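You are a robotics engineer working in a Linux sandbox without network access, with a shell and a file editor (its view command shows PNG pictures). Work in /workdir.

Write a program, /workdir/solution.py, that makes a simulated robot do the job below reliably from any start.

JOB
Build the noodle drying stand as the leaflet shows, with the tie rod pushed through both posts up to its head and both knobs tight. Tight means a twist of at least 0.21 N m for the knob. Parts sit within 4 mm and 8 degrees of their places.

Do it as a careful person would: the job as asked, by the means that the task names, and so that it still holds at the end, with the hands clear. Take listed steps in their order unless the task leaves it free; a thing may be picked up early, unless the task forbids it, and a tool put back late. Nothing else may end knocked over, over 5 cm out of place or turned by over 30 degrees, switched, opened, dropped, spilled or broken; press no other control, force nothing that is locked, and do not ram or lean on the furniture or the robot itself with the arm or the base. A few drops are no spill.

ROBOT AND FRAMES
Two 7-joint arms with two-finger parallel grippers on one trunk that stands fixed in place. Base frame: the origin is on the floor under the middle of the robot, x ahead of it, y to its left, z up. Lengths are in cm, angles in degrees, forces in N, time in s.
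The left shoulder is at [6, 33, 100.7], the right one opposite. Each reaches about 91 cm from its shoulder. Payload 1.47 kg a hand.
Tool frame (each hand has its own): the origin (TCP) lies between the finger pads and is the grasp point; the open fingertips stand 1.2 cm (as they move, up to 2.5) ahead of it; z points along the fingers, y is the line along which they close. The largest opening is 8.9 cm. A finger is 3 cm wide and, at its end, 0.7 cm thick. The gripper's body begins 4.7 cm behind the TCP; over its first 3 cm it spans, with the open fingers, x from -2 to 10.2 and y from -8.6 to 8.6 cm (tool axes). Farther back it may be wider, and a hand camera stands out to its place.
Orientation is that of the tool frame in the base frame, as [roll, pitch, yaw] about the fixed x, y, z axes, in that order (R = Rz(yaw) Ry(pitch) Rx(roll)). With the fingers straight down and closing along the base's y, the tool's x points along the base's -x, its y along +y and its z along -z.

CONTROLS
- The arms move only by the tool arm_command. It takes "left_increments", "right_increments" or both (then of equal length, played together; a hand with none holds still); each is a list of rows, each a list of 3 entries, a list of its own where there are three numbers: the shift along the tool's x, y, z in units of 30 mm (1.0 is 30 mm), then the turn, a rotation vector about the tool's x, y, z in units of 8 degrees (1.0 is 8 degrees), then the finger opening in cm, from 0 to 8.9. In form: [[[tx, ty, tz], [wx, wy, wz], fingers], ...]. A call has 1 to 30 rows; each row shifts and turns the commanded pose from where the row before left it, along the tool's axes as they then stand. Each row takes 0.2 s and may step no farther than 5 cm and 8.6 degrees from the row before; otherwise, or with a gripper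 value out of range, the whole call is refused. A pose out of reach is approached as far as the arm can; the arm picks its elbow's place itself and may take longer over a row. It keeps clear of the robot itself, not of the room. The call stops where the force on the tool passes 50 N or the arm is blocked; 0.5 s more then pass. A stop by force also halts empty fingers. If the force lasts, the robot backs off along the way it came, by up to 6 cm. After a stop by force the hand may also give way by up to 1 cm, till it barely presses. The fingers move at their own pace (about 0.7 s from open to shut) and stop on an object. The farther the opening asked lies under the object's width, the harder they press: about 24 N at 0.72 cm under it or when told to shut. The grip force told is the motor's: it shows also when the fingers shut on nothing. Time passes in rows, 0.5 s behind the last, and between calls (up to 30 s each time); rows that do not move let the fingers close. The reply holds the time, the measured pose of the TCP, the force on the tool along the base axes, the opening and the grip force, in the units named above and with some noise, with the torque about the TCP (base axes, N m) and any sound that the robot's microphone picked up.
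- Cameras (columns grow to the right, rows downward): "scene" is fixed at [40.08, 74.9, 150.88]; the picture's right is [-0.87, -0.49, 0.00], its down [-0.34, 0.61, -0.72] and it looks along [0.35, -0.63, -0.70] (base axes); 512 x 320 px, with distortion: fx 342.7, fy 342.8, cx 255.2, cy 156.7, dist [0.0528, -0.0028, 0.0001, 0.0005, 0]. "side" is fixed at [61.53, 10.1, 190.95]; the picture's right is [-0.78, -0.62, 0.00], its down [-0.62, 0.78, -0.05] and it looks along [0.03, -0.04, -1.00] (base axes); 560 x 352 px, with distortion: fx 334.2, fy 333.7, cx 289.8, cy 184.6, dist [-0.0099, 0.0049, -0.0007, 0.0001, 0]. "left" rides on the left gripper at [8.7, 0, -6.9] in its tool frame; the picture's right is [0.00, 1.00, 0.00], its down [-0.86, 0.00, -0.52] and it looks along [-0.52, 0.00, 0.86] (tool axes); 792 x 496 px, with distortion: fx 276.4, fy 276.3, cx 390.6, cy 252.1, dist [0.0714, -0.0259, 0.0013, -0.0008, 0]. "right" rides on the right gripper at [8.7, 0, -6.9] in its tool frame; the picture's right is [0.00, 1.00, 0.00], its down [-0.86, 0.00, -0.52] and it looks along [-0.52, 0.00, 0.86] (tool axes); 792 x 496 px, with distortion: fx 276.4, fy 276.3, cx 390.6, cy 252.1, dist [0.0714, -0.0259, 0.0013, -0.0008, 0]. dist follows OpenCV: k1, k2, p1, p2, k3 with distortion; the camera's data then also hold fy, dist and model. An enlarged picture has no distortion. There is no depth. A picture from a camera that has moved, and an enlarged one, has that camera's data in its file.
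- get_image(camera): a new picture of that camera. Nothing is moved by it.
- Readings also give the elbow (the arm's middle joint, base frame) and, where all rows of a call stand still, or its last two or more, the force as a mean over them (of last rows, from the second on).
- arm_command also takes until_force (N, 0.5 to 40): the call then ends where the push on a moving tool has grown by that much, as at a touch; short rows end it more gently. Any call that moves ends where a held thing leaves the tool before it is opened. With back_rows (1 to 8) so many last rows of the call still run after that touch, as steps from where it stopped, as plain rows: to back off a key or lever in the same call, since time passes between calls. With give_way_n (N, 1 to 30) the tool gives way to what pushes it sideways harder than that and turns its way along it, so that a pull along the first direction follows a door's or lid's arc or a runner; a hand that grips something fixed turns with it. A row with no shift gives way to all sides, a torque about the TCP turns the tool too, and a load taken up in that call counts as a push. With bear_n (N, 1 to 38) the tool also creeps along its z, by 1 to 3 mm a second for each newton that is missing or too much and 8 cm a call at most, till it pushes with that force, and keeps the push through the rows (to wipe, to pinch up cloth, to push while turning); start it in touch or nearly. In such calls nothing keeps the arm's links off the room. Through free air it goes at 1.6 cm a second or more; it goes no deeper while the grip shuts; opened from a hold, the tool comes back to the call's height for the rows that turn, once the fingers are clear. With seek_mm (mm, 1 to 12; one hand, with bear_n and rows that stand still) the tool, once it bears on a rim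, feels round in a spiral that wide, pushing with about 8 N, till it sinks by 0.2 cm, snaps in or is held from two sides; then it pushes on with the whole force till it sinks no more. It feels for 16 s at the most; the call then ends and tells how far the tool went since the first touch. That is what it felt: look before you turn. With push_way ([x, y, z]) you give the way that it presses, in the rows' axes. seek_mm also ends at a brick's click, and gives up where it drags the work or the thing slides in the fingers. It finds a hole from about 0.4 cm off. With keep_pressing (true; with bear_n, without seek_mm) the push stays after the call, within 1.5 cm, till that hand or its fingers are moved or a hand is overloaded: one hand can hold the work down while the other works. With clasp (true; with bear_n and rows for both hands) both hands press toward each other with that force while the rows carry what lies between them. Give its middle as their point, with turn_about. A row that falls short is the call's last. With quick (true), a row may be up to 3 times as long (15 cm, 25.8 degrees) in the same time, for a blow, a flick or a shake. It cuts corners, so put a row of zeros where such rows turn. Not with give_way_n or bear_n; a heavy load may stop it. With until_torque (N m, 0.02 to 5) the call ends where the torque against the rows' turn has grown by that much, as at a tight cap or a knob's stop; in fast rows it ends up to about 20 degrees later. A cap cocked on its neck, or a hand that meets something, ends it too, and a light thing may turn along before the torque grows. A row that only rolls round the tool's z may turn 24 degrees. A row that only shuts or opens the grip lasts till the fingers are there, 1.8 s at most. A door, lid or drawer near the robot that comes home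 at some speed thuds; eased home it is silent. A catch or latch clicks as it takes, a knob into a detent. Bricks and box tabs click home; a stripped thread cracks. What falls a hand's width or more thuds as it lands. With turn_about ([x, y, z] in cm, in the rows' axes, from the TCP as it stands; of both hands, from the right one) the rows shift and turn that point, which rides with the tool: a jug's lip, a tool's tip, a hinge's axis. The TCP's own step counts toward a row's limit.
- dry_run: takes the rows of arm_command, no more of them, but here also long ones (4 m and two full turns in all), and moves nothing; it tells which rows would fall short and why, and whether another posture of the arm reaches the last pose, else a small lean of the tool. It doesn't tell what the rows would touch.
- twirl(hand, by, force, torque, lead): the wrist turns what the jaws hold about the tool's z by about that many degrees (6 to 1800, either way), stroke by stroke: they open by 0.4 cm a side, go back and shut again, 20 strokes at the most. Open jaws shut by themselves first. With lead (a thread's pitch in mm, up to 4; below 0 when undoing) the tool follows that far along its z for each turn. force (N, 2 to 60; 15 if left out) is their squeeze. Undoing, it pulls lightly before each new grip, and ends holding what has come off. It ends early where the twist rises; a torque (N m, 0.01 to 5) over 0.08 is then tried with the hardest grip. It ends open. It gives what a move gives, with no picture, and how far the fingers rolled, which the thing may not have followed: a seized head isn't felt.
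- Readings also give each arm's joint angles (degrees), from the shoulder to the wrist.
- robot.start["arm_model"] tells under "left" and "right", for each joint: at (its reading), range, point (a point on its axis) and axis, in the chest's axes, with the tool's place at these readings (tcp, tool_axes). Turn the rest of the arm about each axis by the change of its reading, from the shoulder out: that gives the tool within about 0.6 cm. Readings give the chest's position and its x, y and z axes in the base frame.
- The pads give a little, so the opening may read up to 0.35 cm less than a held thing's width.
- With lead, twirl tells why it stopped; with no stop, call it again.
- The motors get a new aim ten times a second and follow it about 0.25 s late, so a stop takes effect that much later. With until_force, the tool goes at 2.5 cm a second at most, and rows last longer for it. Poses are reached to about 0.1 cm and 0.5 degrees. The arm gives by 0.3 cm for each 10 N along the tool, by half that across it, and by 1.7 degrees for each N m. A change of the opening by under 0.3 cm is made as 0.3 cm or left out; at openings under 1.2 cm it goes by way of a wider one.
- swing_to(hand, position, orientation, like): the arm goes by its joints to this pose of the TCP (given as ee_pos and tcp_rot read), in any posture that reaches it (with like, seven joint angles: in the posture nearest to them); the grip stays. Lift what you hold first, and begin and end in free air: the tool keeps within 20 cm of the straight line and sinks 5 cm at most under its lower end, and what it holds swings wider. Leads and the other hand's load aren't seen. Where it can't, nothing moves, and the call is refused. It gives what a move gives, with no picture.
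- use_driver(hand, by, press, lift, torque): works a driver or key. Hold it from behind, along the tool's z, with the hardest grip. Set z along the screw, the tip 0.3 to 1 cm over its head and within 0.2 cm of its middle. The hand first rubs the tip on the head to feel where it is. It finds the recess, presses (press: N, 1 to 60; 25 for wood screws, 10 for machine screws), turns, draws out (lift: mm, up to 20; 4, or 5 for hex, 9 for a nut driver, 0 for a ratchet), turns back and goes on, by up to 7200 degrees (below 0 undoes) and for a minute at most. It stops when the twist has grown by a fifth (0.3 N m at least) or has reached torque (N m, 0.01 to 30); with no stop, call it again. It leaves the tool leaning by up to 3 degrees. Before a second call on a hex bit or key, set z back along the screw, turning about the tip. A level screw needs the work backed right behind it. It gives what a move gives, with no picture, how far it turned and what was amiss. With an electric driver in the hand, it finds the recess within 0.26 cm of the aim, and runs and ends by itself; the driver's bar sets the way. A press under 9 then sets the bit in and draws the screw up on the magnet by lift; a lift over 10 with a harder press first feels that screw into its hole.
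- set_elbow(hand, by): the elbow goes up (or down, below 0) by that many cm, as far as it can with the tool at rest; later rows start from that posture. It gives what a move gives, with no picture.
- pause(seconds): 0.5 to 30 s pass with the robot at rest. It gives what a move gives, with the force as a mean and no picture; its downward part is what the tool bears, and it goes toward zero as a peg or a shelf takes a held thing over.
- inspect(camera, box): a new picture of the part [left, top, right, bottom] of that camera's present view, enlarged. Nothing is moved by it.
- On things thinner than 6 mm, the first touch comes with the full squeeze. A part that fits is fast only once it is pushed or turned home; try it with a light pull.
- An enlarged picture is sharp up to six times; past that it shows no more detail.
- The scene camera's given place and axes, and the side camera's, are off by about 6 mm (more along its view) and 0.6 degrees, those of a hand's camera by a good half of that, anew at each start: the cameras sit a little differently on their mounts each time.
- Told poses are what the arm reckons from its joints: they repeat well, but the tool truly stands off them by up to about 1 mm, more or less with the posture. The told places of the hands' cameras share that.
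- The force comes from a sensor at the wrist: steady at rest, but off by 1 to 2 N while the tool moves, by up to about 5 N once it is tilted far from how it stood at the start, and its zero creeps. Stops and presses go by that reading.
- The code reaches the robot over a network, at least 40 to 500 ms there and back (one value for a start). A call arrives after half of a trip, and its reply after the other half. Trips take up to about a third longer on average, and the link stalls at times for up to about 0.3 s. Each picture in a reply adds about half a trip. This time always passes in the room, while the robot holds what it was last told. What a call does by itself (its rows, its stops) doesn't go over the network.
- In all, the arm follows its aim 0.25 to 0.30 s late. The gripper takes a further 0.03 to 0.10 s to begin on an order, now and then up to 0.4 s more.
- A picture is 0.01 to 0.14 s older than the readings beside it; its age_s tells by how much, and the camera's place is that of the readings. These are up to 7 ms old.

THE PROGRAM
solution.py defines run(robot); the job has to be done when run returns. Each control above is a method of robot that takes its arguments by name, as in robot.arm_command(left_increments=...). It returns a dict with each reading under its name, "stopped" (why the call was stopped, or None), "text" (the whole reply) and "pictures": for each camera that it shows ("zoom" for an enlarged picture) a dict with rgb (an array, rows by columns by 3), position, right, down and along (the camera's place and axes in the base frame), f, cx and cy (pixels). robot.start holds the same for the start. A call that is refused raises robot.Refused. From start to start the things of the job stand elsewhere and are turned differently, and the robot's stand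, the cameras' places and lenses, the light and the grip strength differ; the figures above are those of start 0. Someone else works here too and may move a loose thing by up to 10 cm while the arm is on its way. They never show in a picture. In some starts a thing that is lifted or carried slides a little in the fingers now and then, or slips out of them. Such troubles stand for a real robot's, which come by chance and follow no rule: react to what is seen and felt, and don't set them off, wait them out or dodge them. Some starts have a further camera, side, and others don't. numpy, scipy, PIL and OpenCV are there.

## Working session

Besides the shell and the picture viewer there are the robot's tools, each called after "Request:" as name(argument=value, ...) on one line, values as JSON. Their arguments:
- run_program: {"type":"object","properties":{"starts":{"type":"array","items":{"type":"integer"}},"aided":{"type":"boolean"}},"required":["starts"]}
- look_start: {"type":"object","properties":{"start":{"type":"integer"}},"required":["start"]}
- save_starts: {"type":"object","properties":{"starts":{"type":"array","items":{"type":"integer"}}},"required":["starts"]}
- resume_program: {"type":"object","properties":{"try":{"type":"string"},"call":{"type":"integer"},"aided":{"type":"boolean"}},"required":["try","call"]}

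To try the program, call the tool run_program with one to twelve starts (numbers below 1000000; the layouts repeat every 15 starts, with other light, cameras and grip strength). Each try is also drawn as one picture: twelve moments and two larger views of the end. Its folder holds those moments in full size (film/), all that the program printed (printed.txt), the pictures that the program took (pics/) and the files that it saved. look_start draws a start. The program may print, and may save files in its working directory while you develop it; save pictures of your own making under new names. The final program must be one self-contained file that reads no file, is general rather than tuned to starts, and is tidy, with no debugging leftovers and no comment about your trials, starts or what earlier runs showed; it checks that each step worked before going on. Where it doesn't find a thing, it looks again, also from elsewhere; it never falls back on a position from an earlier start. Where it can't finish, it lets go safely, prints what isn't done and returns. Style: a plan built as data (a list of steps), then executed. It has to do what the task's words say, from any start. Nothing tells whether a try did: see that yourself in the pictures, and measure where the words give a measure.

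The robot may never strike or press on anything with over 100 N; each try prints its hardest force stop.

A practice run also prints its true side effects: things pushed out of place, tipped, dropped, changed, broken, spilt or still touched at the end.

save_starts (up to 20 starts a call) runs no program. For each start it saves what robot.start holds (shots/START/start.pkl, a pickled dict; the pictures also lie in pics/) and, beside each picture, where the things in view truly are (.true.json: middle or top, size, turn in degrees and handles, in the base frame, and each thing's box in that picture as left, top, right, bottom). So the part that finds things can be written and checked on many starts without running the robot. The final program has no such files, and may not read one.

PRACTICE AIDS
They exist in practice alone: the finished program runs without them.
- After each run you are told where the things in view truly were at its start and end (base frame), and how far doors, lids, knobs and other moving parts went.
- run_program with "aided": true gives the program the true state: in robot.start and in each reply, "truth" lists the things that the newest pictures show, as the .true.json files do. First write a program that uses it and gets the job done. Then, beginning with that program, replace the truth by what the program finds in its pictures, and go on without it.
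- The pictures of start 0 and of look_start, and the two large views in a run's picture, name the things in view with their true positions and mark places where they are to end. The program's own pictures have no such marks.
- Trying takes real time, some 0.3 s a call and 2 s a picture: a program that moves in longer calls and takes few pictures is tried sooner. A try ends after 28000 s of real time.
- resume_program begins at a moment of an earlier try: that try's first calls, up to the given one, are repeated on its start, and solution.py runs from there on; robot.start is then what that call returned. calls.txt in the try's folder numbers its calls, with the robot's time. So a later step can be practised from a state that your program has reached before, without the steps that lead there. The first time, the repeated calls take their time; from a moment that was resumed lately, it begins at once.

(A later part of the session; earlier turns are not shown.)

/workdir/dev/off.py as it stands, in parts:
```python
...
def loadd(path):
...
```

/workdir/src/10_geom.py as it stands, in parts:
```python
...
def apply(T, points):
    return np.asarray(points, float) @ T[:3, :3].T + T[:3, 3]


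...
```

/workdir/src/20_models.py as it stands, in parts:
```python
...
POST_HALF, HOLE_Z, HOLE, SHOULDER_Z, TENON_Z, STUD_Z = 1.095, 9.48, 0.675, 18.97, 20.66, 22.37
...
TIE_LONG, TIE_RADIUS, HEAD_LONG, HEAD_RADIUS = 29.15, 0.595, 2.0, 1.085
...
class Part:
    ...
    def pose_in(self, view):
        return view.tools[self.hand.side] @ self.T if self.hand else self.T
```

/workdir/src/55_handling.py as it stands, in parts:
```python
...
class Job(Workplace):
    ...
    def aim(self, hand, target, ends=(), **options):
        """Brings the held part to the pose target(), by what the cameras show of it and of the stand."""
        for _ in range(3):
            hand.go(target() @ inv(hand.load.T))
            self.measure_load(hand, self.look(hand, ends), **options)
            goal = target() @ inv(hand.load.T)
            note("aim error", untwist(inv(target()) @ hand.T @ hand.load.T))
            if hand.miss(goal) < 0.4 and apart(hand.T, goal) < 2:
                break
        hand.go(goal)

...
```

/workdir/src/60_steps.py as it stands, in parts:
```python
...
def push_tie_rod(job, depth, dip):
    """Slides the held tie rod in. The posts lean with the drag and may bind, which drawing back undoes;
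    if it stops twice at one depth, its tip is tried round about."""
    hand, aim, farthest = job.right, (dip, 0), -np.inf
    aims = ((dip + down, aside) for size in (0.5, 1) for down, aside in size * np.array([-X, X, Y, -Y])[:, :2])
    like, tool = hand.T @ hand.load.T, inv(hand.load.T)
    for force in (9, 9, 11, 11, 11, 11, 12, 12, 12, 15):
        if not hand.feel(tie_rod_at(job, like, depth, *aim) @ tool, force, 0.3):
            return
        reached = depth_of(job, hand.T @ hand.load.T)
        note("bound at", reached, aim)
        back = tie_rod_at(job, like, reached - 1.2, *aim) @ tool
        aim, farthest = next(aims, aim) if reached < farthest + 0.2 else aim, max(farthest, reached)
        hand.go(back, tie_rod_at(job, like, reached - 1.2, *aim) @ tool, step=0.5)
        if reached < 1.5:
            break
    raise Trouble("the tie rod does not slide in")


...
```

View /tmp/a.png

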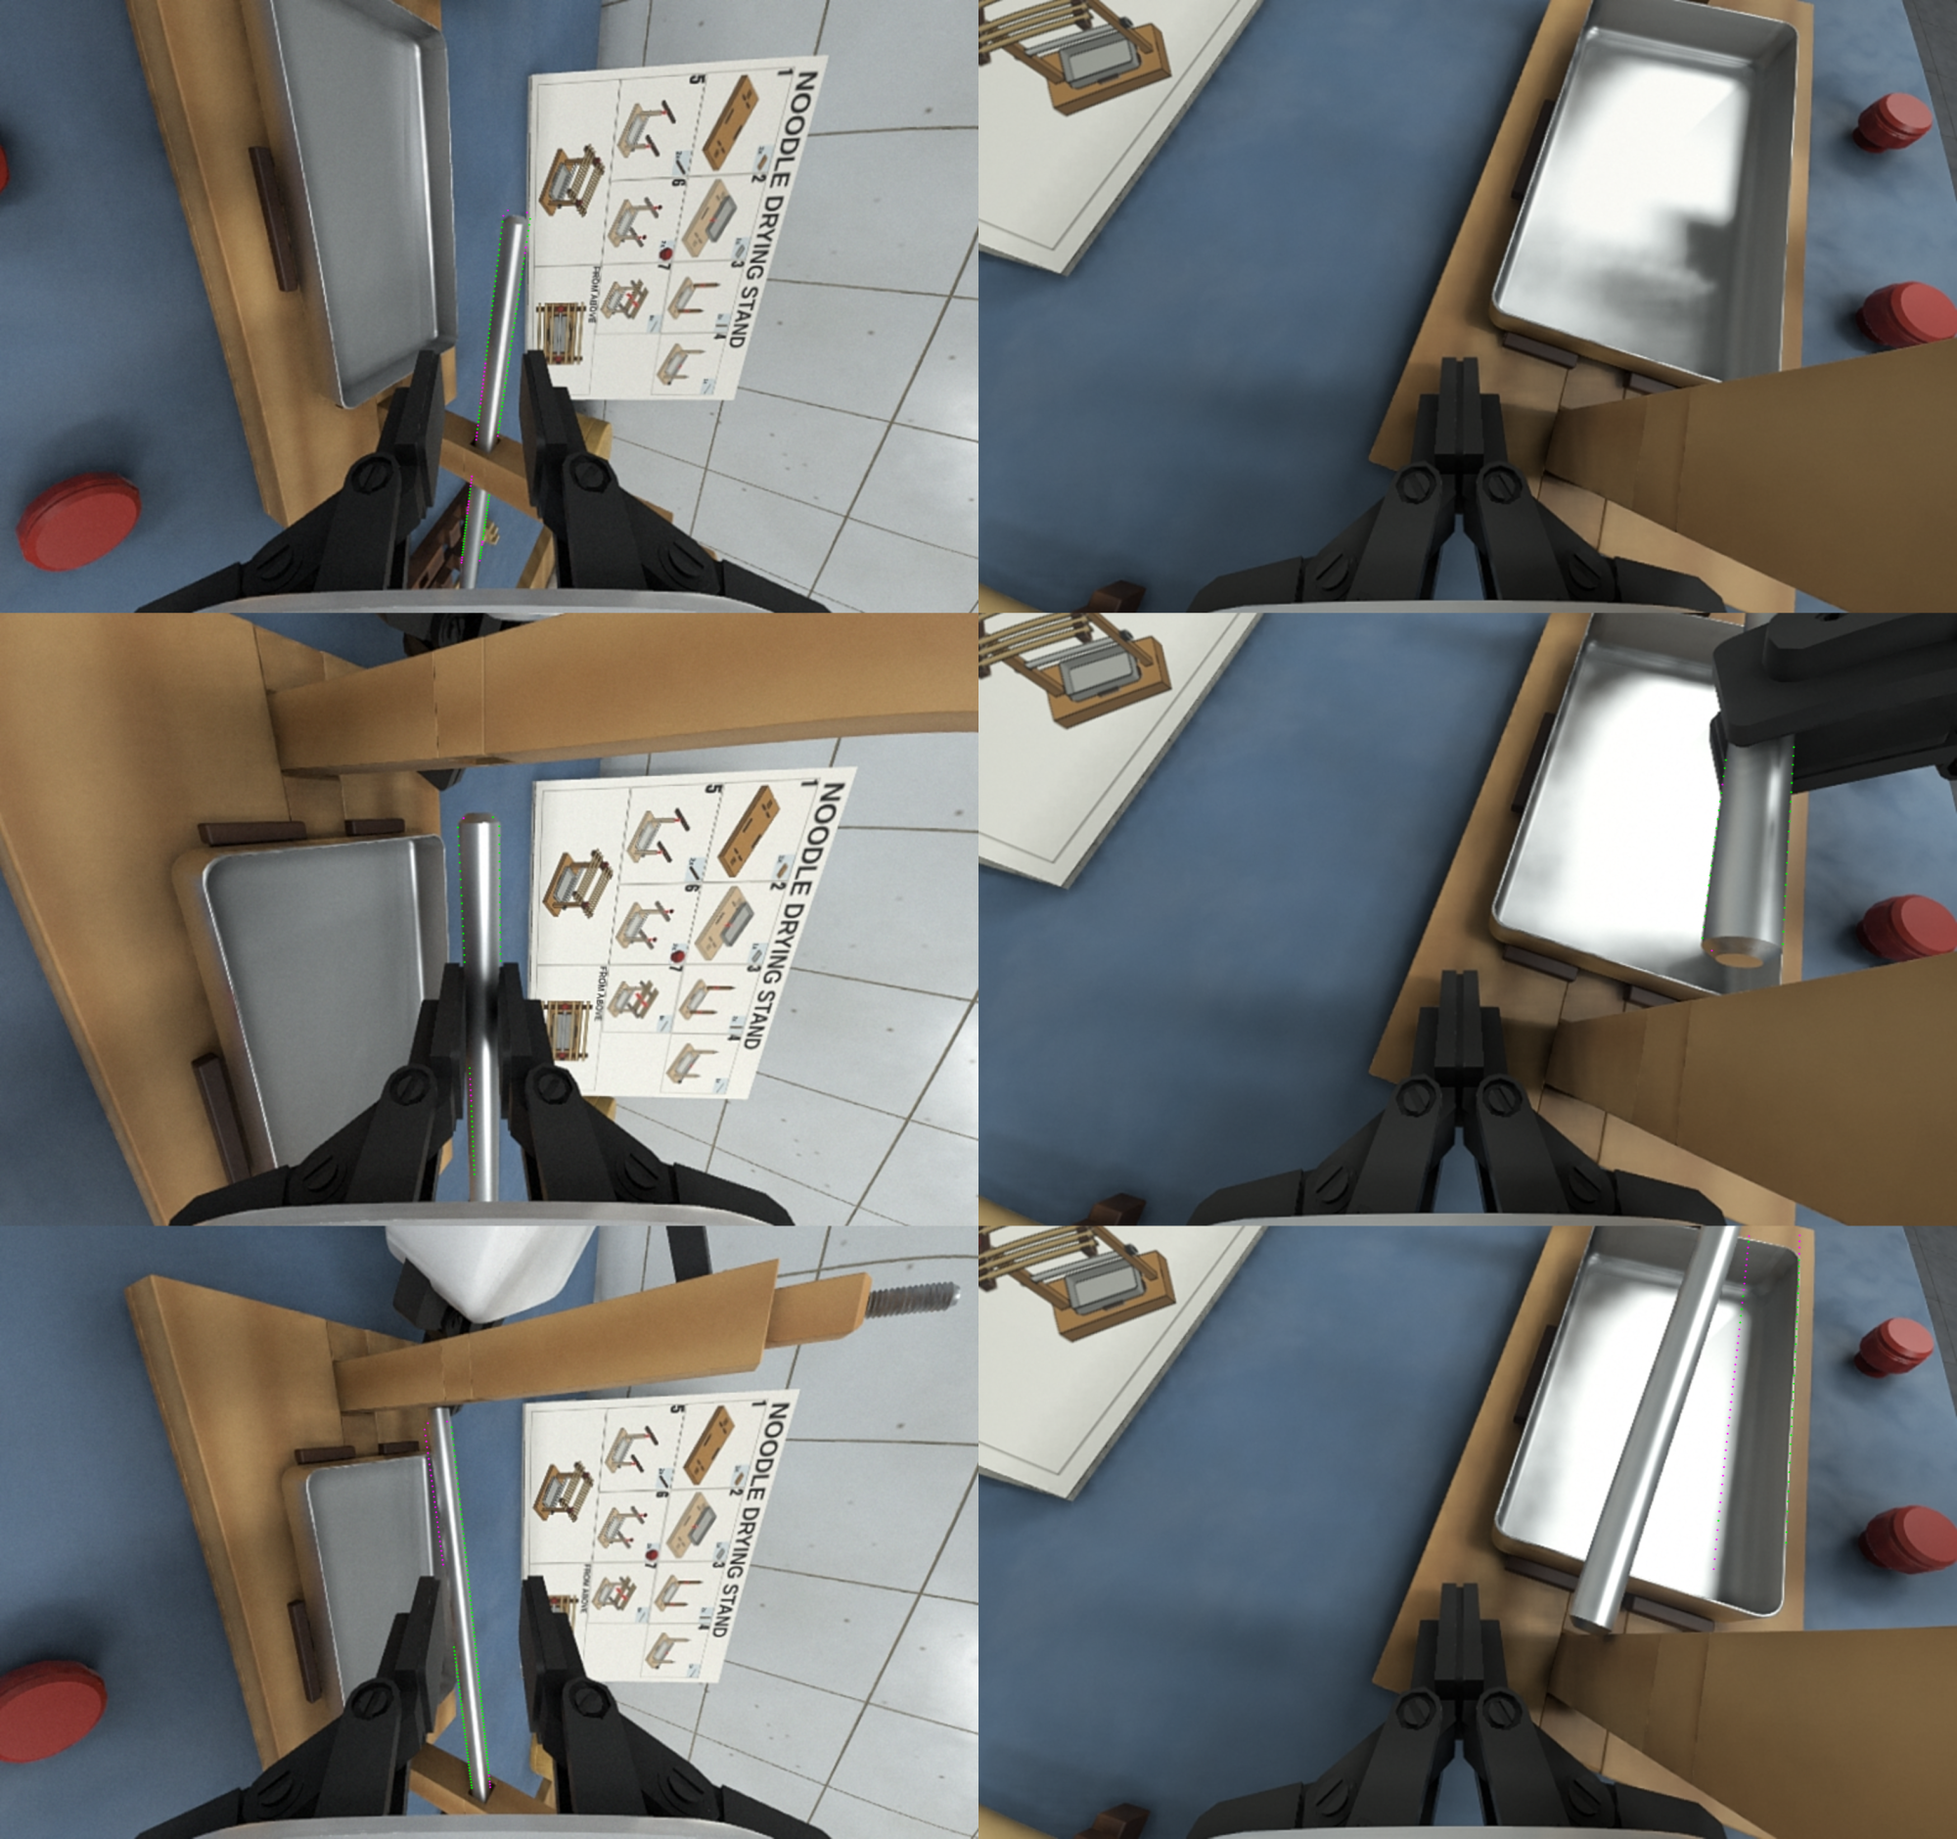

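```bash
cd /workdir && cat dev/off.py | head -70; cat > /tmp/t2.py <<'E'
import sys; sys.path.insert(0,'/workdir/dev')
from off import *
np.set_printoptions(precision=2,suppress=True,linewidth=200)
for f in sys.argv[1:]:
    V,S,p,tr=loadd(f); print(f)
    for t in tr:
        if t['name'].startswith(('post','tie rod','base')) and 'holder' not in t['name']: print('  ',{k:v for k,v in t.items() if k not in('box','boxes','handles','size')})
    T=p.pose_in(V[0]); print('  est mid',apply(T,13.6*Z),'tip',apply(T,TIE_LONG*Z),'head',T[:3,3])
    for q in S:
        if q.name=='post': print('  est post hole',apply(q.T,HOLE_Z*Z),'mid',apply(q.T,STUD_Z/2*Z))
E
python3 /tmp/t2.py runs/039_start141/dbg_{117,138,147,199,231}_tierod.pkl | cut -c1-330
```

```text
import sys, json, glob, os
from PIL import Image
for f in sorted(glob.glob('/workdir/src/[1-3]*.py')): exec(open(f).read())
np.set_printoptions(precision=3, suppress=True, linewidth=170)
TOLD={'left':pose([8.605,0.14,-6.883],np.c_[[0,1,0],[-0.856,0,-0.517],[-0.517,0,0.856]]),'right':pose([8.648,-0.052,-7.008],np.c_[[0,1,0],[-0.856,0,-0.517],[-0.517,0,0.856]])}
def loadv(path,side,mount,gap=8.9):
    c=json.load(open(path[:-4]+'.json')); c['rgb']=np.array(Image.open(path).convert('RGB'))
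    v=View(c,mount,{}, {side:gap}); v.tools={side:v.told@inv(TOLD[side])}; v.path=path
    return v
def draw(view,parts,scene,scale=2,reach=2,crop=None):
    im=cv2.resize(view.rgb.astype(np.uint8),None,fx=scale,fy=scale,interpolation=cv2.INTER_CUBIC)
    for p in parts:
        e=Edges(view,p,scene,reach)
        if not len(e.P): continue
        uv=view.project(apply(p.pose_in(view),e.P)); h=e.hits()
        for (u,v),ok in zip(uv,h):
            cv2.circle(im,(int(((u+.5)*scale-.5)*16),int(((v+.5)*scale-.5)*16)),16,(0,255,0) if ok else (255,0,255),-1,cv2.LINE_AA,4)
    if crop: im=im[crop[1]*scale:crop[3]*scale,crop[0]*scale:crop[2]*scale]
    return im
def lying(c,yaw,back):
    R=rot(Z,yaw)@rot(Y,90); return pose(np.array(c)-back*R[:,2],R)
def from_truth(t):
    c=np.array(t['centre'],float); n=t['name']; y=t['yaw']+90
    if n=='base board': return Part(n,BOARD,pose([c[0],c[1],76.84],rot(Z,y)))
    if n=='flour pan': return Part(n,PAN,pose([c[0],c[1],74],rot(Z,y)))
    if n=='post': return Part(n,POST,lying(c,y,11.2))
    if n=='notched bar': return Part(n,BAR,pose([c[0],c[1],74],rot(Z,y)))
    if n=='tie rod': return Part(n,TIE,lying(c,y,13.6))
    if n=='drying rod': return Part(n,ROD,lying(c,y,0))
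    if n=='knob': return Part(n,KNOB,pose([c[0],c[1],74]))
def truth_scene(s):
    th={}
    for f in glob.glob(f'/workdir/shots/{s%15}/pics/*.true.json'):
        for t in json.load(open(f))['things']: th[(t['name'],tuple(t['centre']))]=t
    return [p for p in (from_truth(t) for k,t in sorted(th.items())) if p]
def flat_spread(p,s=1,a=3):
    if p.shape in (POST,): return [0,s,s,a,0,0]
    if p.shape in (TIE,ROD): return [0.1,s,s,a,0.5,0]
    if p.shape is KNOB: return [s,s,0,0,0,0]
    return [s,s,0,0,0,a]
DOWN=np.diag([-1.,1,-1])
import pickle,time
class _H:
    def __init__(s,side): s.side=side
def note(*a): pass
def loadd(path):
    d=pickle.load(open(path,'rb')); V=[]
    for v in d['views']:
        m=Mount(); vars(m).update(v['mount']); w=View(v['pic'],m,v['tools'],v['gaps']); w.T=v['T']; w.pic=v['pic']; w.side=v['side']; V.append(w)
    S=[]
    for n,T,h in d['scene']:
        p=Part(n,KINDS[n].shape if n in KINDS else HEAD,T); p.hand=_H(h) if h else None; S.append(p)
    return V,S,(S[d['part']] if d['part'] is not None else None),d['truth']
runs/039_start141/dbg_117_tierod.pkl
   {'name': 'base board', 'centre': [70.6, 1.8, 75.7], 'yaw': -94.0, 'tilt': 0, 'foot_top_z': [74.0, 77.5]}
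   {'name': 'post', 'centre': [71.6, 14.8, 86.1], 'yaw': -94.0, 'tilt': 0, 'foot_top_z': [74.9, 97.3]}
   {'name': 'post', 'centre': [69.7, -11.2, 86.1], 'yaw': -94.0, 'tilt': 0, 'foot_top_z': [74.9, 97.3]}
   {'name': 'tie rod', 'centre': [68.5, -28.5, 84.3], 'yaw': -4.0, 'tilt': 90, 'foot_top_z': [82.8, 85.8]}
  est mid [ 68.48 -28.5   84.3 ] tip [ 69.57 -12.99  84.4 ] head [ 67.53 -42.07  84.22]
  est post hole [71.51 14.83 84.35] mid [71.51 14.83 86.05]
  est post hole [ 69.61 -11.17  84.41] mid [ 69.62 -11.17  86.12]
runs/039_start141/dbg_138_tierod.pkl
   {'name': 'base board', 'centre': [70.6, 1.8, 75.7], 'yaw': -94.0, 'tilt': 0, 'foot_top_z': [74.0, 77.5]}
   {'name': 'post', 'centre': [71.6, 14.8, 86.1], 'yaw': -94.0, 'tilt': 0, 'foot_top_z': [74.9, 97.3]}
   {'name': 'post', 'centre': [69.6, -11.7, 86.1], 'yaw': -94.0, 'tilt': 3, 'foot_top_z': [74.9, 97.4]}
   {'name': 'tie rod', 'centre': [69.5, -13.3, 84.2], 'yaw': -8.0, 'tilt': 97, 'foot_top_z': [80.8, 87.6]}
  est mid [ 69.48 -12.98  84.34] tip [70.78  2.4  86.23] head [ 68.34 -26.43  82.68]
  est post hole [71.62 14.78 84.36] mid [71.62 14.78 86.07]
  est post hole [ 69.76 -11.22  84.43] mid [ 69.77 -11.22  86.13]
runs/039_start141/dbg_147_tierod.pkl
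   {'name': 'base board', 'centre': [70.6, 1.8, 75.7], 'yaw': -94.0, 'tilt': 0, 'foot_top_z': [74.0, 77.5]}
   {'name': 'post', 'centre': [71.6, 14.8, 86.1], 'yaw': -94.0, 'tilt': 0, 'foot_top_z': [74.9, 97.3]}
   {'name': 'post', 'centre': [69.9, -10.3, 86.1], 'yaw': -94.0, 'tilt': 5, 'foot_top_z': [74.9, 97.4]}
   {'name': 'tie rod', 'centre': [70.3, -3.1, 84.4], 'yaw': -4.0, 'tilt': 90, 'foot_top_z': [82.8, 85.9]}
  est mid [70.5  -3.16 84.64] tip [71.34 12.37 84.32] head [ 69.77 -16.74  84.92]
  est post hole [71.64 14.74 84.38] mid [71.64 14.75 86.08]
  est post hole [ 69.75 -11.25  84.45] mid [ 69.75 -11.25  86.15]
runs/039_start141/dbg_199_tierod.pkl
   {'name': 'base board', 'centre': [70.6, 1.8, 75.7], 'yaw': -94.0, 'tilt': 0, 'foot_top_z': [74.0, 77.5]}
   {'name': 'post', 'centre': [71.4, 15.3, 86.1], 'yaw': -94.0, 'tilt': 3, 'foot_top_z': [74.9, 97.4]}
   {'name': 'post', 'centre': [70.0, -10.6, 86.1], 'yaw': -94.0, 'tilt': 4, 'foot_top_z': [74.9, 97.4]}
   {'name': 'tie rod', 'centre': [71.1, -1.4, 83.2], 'yaw': -5.0, 'tilt': 82, 'foot_top_z': [79.7, 86.6]}
  est mid [70.17 -2.11 84.03] tip [70.49 13.41 83.14] head [ 69.89 -15.68  84.81]
  est post hole [71.66 14.76 84.37] mid [71.66 14.77 86.07]
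  est post hole [ 69.79 -11.23  84.44] mid [ 69.79 -11.23  86.14]
runs/039_start141/dbg_231_tierod.pkl
   {'name': 'base board', 'centre': [70.6, 1.8, 75.7], 'yaw': -94.0, 'tilt': 0, 'foot_top_z': [74.0, 77.5]}
   {'name': 'post', 'centre': [71.4, 15.3, 86.1], 'yaw': -94.0, 'tilt': 3, 'foot_top_z': [74.9, 97.4]}
   {'name': 'post', 'centre': [70.0, -10.6, 86.1], 'yaw': -94.0, 'tilt': 4, 'foot_top_z': [74.9, 97.4]}
   {'name': 'tie rod', 'centre': [71.1, -1.4, 83.2], 'yaw': -5.0, 'tilt': 82, 'foot_top_z': [79.7, 86.6]}
  est mid [70.12 -1.55 83.91] tip [70.25 13.97 82.86] head [ 70.   -15.11  84.82]
  est post hole [71.65 14.78 84.39] mid [71.65 14.79 86.1 ]
  est post hole [ 69.84 -11.22  84.46] mid [ 69.85 -11.22  86.17]
```

```bash
cd /workdir && for r in $(ls -d runs/03[3-9]_start*); do echo -n "${r##runs/}: "; awk '/===== tie rod through the left/{f=1} /===== tie rod up to/{f=0} f&&/bound at|aim error/{printf "%s | ", $0}' $r/log.txt | sed -e 's/np.float64//g' -e 's/  */ /g' -e 's/\* //g' -e 's/bound at/B/g' -e 's/aim error/E/g' | cut -c1-260; echo; done | grep -v '^$'
```

```text
033_start0: 
033_start10: 
033_start11: 
033_start12: 
033_start13: 
033_start14: 
033_start4: 
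033_start5: 
033_start6: 
033_start7: 
033_start8: 
033_start9: 
034_start101: E [-0.24 0.28 -0.33 1.23 1.37 0.03] | E [-0.12 0.16 -0.12 0.41 0.3 0.17] | B 26.69 | B 27.66 | 
034_start102: E [-0.53 0.05 -0.12 0.47 1.47 -0.11] | 
034_start103: E [-0.35 -0.27 -0.05 -0.18 1.14 0.04] | B 26.60 | B 26.96 | 
034_start104: E [-0.23 -0.45 -0.07 -0.57 0.82 0.15] | B 26.70 | B 26.69 | B 26.69 | B 26.70 | B 26.71 | 
034_start105: E [ 0.06 -0.1 -0.03 -0.16 0.12 0.12] | 
034_start106: E [-0.11 0.03 -0.25 0.16 0.58 0.26] | 
035_start107: E [ 0.01 -0.16 -0.12 -0.42 0.21 0.21] | B 26.66 0 | 
035_start108: E [-0.08 -0.52 -0.23 -1.03 0.59 -0.06] | B 26.68 0 | B 27.12 0 | 
035_start109: E [ 0.77 -0.84 0.03 -1.74 -1.7 0.2 ] | E [ 0.56 -0.23 0.13 -0.79 -1.13 0.31] | 
035_start110: 
035_start111: 
035_start112: E [-0.3 -0.49 -0.27 -0.93 0.74 -0.11] | 
035_start113: E [-0.53 -0.05 0.02 0.4 1.55 0.06] | 
035_start114: E [-0.23 -0.5 0.05 -1.09 0.65 0.13] | B 26.76 0 | 
036_start107: 
037_start11: 
038_start115: E [-0.24 -0.35 -0.03 -0.77 0.5 0.01] | 
038_start116: E [ 0.13 -0.7 -0.17 -1.18 -0.24 -0.03] | 
038_start117: E [-0.21 -0.44 -0.3 -0.93 0.71 -0.09] | 
038_start118: E [-0.06 -0.28 -1.46 -0.82 0.03 0.42] | E [ 0.03 -0.28 -0.14 -0.66 -0.05 0.42] | 
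038_start119: E [-0.54 0.1 -0.07 0.68 1.49 0.15] | B 26.75 (0, 0) | B 26.77 (0, 0) | 
038_start125: E [-0.12 0.04 -0.39 0.47 0.68 0.06] | E [-0.04 -0.05 -0.01 -0.09 0.3 -0.2 ] | 
038_start126: E [-0.47 -0.51 -0.03 -1.07 1.07 -0.08] | 
038_start128: E [-0.25 -0.55 0.04 -1.26 0.49 -0.06] | 
039_start120: E [ 0.05 -0.44 0.09 -1.2 -0.52 0.11] | 
039_start121: E [-0.1 0.35 -0.26 1.03 0.62 0.15] | 
039_start122: E [ 0.07 -0.32 0.01 -0.71 -0.32 -0.3 ] | 
039_start123: E [ 0.16 -0.14 0.11 -0.32 -0.3 0.18] | 
039_start124: E [-1.18 1. -0.35 2.17 2.65 0.02] | E [ 0.12 -0.24 0.1 -0.54 -0.08 -0.06] | 
039_start127: E [-0.37 -0.51 -0.42 -1.01 0.88 0.05] | E [-0.15 -0.65 -0.01 -1.21 0.17 -0.15] | 
039_start129: E [-0.08 -0.64 -0.12 -1.37 0.21 -0.23] | 
039_start130: E [-0.04 -0.29 -0.47 -0.5 0.1 -0.09] | E [-0.07 -0.1 -0.14 -0.03 0.25 0.01] | 
039_start131: E [-0.35 -0.16 -0.02 -0.25 1.05 0.07] | 
039_start132: E [ 0.16 -0.39 -0.02 -1.07 -0.38 0.16] | 
039_start140: E [-0.24 -0.9 -0.27 -1.8 0.47 -0.06] | 
039_start141: E [-0.29 -0.56 -0.29 -1.36 0.61 -0.05] | B 26.77 (0, 0) | B 26.69 (0, 0) | B 26.73 ((-0.5), (-0.0)) | B 26.61 ((0.5), (0.0)) | B 26.60 ((0.0), (0.5)) | B 26.63 ((0.0), (-0.5)) | B 26.87 ((-1.0), (-0.0)) | B 26.67 ((1.0), (0.0)) | B 26.79 ((0.0), (1.0)) | B 26.
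```

```bash
cd /workdir && cp -r src bak/src_ctx10 && cat dev/devrun.py && sed -n 143,152p runs/039_start141/calls.txt && cat > solution.py <<'E'
import time, numpy as np
from PIL import Image
def run(robot):
    time.sleep(0.6)
    for cam in ('right','left'):
        r=robot.get_image(camera=cam); Image.fromarray(r['pictures'][cam]['rgb'].astype(np.uint8)).save(f'x_{cam}.png')
        for t in r.get('truth',[]):
            if t['name'] in('post','tie rod'): print(t)
    r=robot.inspect(camera='right',box=[320,70,460,210]); Image.fromarray(r['pictures']['zoom']['rgb'].astype(np.uint8)).save('x_rz.png')
    r=robot.inspect(camera='left',box=[500,210,700,410]); Image.fromarray(r['pictures']['zoom']['rgb'].astype(np.uint8)).save('x_lz.png')
E
```

```text
class Stop(Exception): pass
STEPS=[0]
def note(*things):
    if things and isinstance(things[0],str) and things[0]=='step':
        job,name=things[1:]
        save_state(job)
        log('=====',name,'from call',NCALL[0],'t %.0f'%NOW[0]); 
        STEPS[0]+=1
        if STEPS[0]>STOP: raise Stop()
        return
    if things and isinstance(things[0],str) and things[0]=='trouble':
        tb=traceback.extract_tb(things[1].__traceback__)
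        log('!!!!! trouble at call',NCALL[0],things[1],'|',' < '.join(f'{f.name}:{f.lineno}' for f in tb[::-1][:6])); print('   at call',NCALL[0]); return
    txt=[]; part=views=scene=None
    for t in things:
        if isinstance(t,Part): part=t; txt.append(t.name)
        elif isinstance(t,list) and t and isinstance(t[0],View): views=t
        elif isinstance(t,list) and t and isinstance(t[0],Part): scene=t
        elif isinstance(t,float): txt.append('%.2f'%t)
        else: txt.append(str(t))
    if part is not None and TRUTH[0] and views:
        T=part.pose_in(views[-1]); mid={'post':[0,0,11.2],'tie rod':[0,0,13.6],"tie rod's head":[0,0,13.6],'bar':[0,0,1],'knob':[0,0,1.1],'pan':[0,0,1.1],'board':[0,0,-1.1]}.get(part.name,[0,0,0])
        c=apply(T,mid); tt=min(TRUTH[0],key=lambda t:np.linalg.norm(np.array(t['centre'])-c))
        txt.append(f"| est-true {c-tt['centre']} {tt['name']} yaw {tt['yaw']} tilt {tt['tilt']}")
    log('*',*txt)
    if views and part is not None:
        fn=f'dbg_{NCALL[0]:03d}_'+part.name.replace(" ","").replace("'","")
        if SNAPS>=0: pickle.dump(dict(views=[dict(pic=v.pic,side=v.side,mount=vars(v.mount),tools=v.tools,gaps=v.gaps,T=v.T) for v in views],scene=[(p.name,p.T,p.hand.side if p.hand else None) for p in scene+([] if part in scene else [part])],part=scene.index(part) if part in scene else len(scene),truth=TRUTH[0]),open(fn+'.pkl','wb'))
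        if SNAPS>0: Image.fromarray(np.vstack([draw(v,[part]+scene[:1],scene) for v in views[-2:]])).save(fn+'.jpg',quality=85)
def save_state(job):
    if job.board is None: return
    parts=job.scene; idx={id(p):k for k,p in enumerate(parts)}
    st=dict(table=job.table,parts=[(p.name,p.T,p.hand.side if p.hand else None,p.key,p.seat) for p in parts],built={k:idx[id(p)] for k,p in job.built.items()},loose=[idx[id(p)] for p in job.loose],done=set(job.done),
            hands={h.side:(h.mount.T,h.mount.margin,h.opening,h.mount.cast) for h in job.rig.hands},ncall=NCALL[0],arm_model=job.rig.robot.start['arm_model'],chest=job.rig.robot.start['chest position'])
    pickle.dump(st,open(f'state_{NCALL[0]:03d}.pkl','wb'))
def load_state(robot,path):
    st=pickle.load(open(path,'rb')); robot.start.setdefault('arm_model',st['arm_model']); robot.start.setdefault('chest position',st['chest'])
    job=Job(robot); H={h.side:h for h in job.rig.hands}; parts=[]
    for n,T,h,key,seat in st['parts']:
        p=Part(n,KINDS[n].shape,T); parts.append(p); p.key=key; p.seat=seat; p.askew=False
        if h: p.hand=H[h]; H[h].load=p; p.gap=H[h].gap
    job.table=st['table']; job.board=parts[0]; job.built={k:parts[i] for k,i in st['built'].items()}; job.loose=[parts[i] for i in st['loose']]; job.done=set(st['done'])
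    for s,(T,m,o,c) in st['hands'].items(): H[s].mount.cast=c; H[s].mount.T=T; H[s].mount.margin=m; H[s].opening=o
    NCALL[0]=st['ncall']
    return job
def run(robot):
    job=Job(robot) if not RESUME else load_state(robot,RESUME)
    try: carry_out(job)
    except Stop: pass
    except Exception:
        print(traceback.format_exc()[-900:]); log(traceback.format_exc())
    print('end at call',NCALL[0],'t %.0f'%NOW[0],'cpu %.0f'%time.process_time())
143 295.5 s arm_command
144 301.8 s arm_command
145 302.7 s arm_command
146 303.5 s get_image
147 303.8 s get_image
148 304.9 s arm_command
149 307.7 s arm_command
150 309.2 s arm_command
151 311.4 s arm_command
152 312.9 s arm_command
```

Request:
resume_program(try="039_start141", call=151, aided=true)

```text
start 141: the program ran to its end; ended at 314 s after 4 calls; force stops 0; side effects: dr base is still touched; dr tie is still touched; picture: runs/040_start141/film.png
truly, at the start (base frame, cm): base board middle [70.6, 1.8, 75.7], turned -94.0 degrees; post middle [65.4, -21.5, 75.1], turned -88.0 degrees; notched bar middle [70.8, -31.5, 75.0], turned -90.0 degrees; post middle [71.7, -26.5, 75.1], turned -92.0 degrees; notched bar middle [68.8, -36.9, 75.0], turned -90.0 degrees; tie rod middle [73.6, -43.6, 75.8], turned -83.0 degrees; drying rod middle [76.9, 46.3, 75.8], turned -89.0 degrees; drying rod middle [77.0, 42.2, 75.8], turned -89.0 degrees; drying rod middle [77.1, 38.0, 75.8], turned -89.0 degrees; drying rod middle [77.1, 33.7, 75.8], turned -89.0 degrees; drying rod middle [77.2, 29.6, 75.8], turned -89.0 degrees; drying rod middle [77.3, 25.3, 75.8], turned -89.0 degrees; flour pan middle [86.6, -5.8, 75.1], turned -86.0 degrees; knob middle [57.5, 5.1, 75.1], turned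 -85.0 degrees; knob middle [56.6, -7.2, 75.1], turned -56.0 degrees
truly, at the end (base frame, cm): base board middle [70.6, 1.8, 75.7], turned -94.0 degrees; post middle [71.7, 15.4, 86.1], turned -94.0 degrees; notched bar middle [70.8, -31.5, 75.0], turned -90.0 degrees; post middle [69.5, -10.5, 86.1], turned -94.0 degrees; notched bar middle [68.8, -36.9, 75.0], turned -90.0 degrees; tie rod middle [70.4, -1.2, 84.4], turned -5.0 degrees; drying rod middle [76.9, 46.3, 75.8], turned -89.0 degrees; drying rod middle [77.0, 42.2, 75.8], turned -89.0 degrees; drying rod middle [77.1, 38.0, 75.8], turned -89.0 degrees; drying rod middle [77.1, 33.7, 75.8], turned -89.0 degrees; drying rod middle [77.2, 29.6, 75.8], turned -89.0 degrees; drying rod middle [77.3, 25.3, 75.8], turned -89.0 degrees; flour pan middle [70.6, 1.9, 78.0], turned -94.0 degrees; knob middle [57.5, 5.1, 75.1], turned -85.0 degrees; knob middle [56.6, -7.2, 75.1], turned -56.0 degrees; rod holder middle [77.1, 35.8, 74.9], turned -89.0 degrees
{'name': 'post', 'centre': [71.8, 15.4, 86.1], 'size': [2.2, 2.2, 22.4], 'yaw': -94.0, 'tilt': 3, 'foot_top_z': [74.9, 97.4]}
{'name': 'post', 'centre': [69.5, -10.5, 86.1], 'size': [2.2, 2.2, 22.4], 'yaw': -94.0, 'tilt': 3, 'foot_top_z': [74.9, 97.4]}
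{'name': 'tie rod', 'centre': [70.4, -1.2, 84.4], 'size': [2.2, 2.2, 31.2], 'yaw': -5.0, 'tilt': 90, 'foot_top_z': [82.9, 85.9]}
{'name': 'post', 'centre': [71.8, 15.4, 86.1], 'size': [2.2, 2.2, 22.4], 'yaw': -94.0, 'tilt': 3, 'foot_top_z': [74.9, 97.4]}
{'name': 'post', 'centre': [69.5, -10.5, 86.1], 'size': [2.2, 2.2, 22.4], 'yaw': -94.0, 'tilt': 3, 'foot_top_z': [74.9, 97.4]}
{'name': 'tie rod', 'centre': [70.4, -1.2, 84.4], 'size': [2.2, 2.2, 31.2], 'yaw': -5.0, 'tilt': 90, 'foot_top_z': [82.9, 85.9]}
```

```bash
cd /workdir && python3 - <<'E'
from PIL import Image
import numpy as np
ims=[Image.open(f'runs/040_start141/{n}.png').convert('RGB') for n in ('x_right','x_left','x_rz','x_lz')]
print([i.size for i in ims])
W=Image.new('RGB',(1600,1300))
W.paste(ims[0],(0,0));W.paste(ims[1],(800,0));W.paste(ims[2].resize((800,800)),(0,500));W.paste(ims[3].resize((800,800)),(800,500)); W.save('/tmp/a.png')
E
```

```text
[(792, 496), (792, 496), (792, 498), (792, 498)]
```

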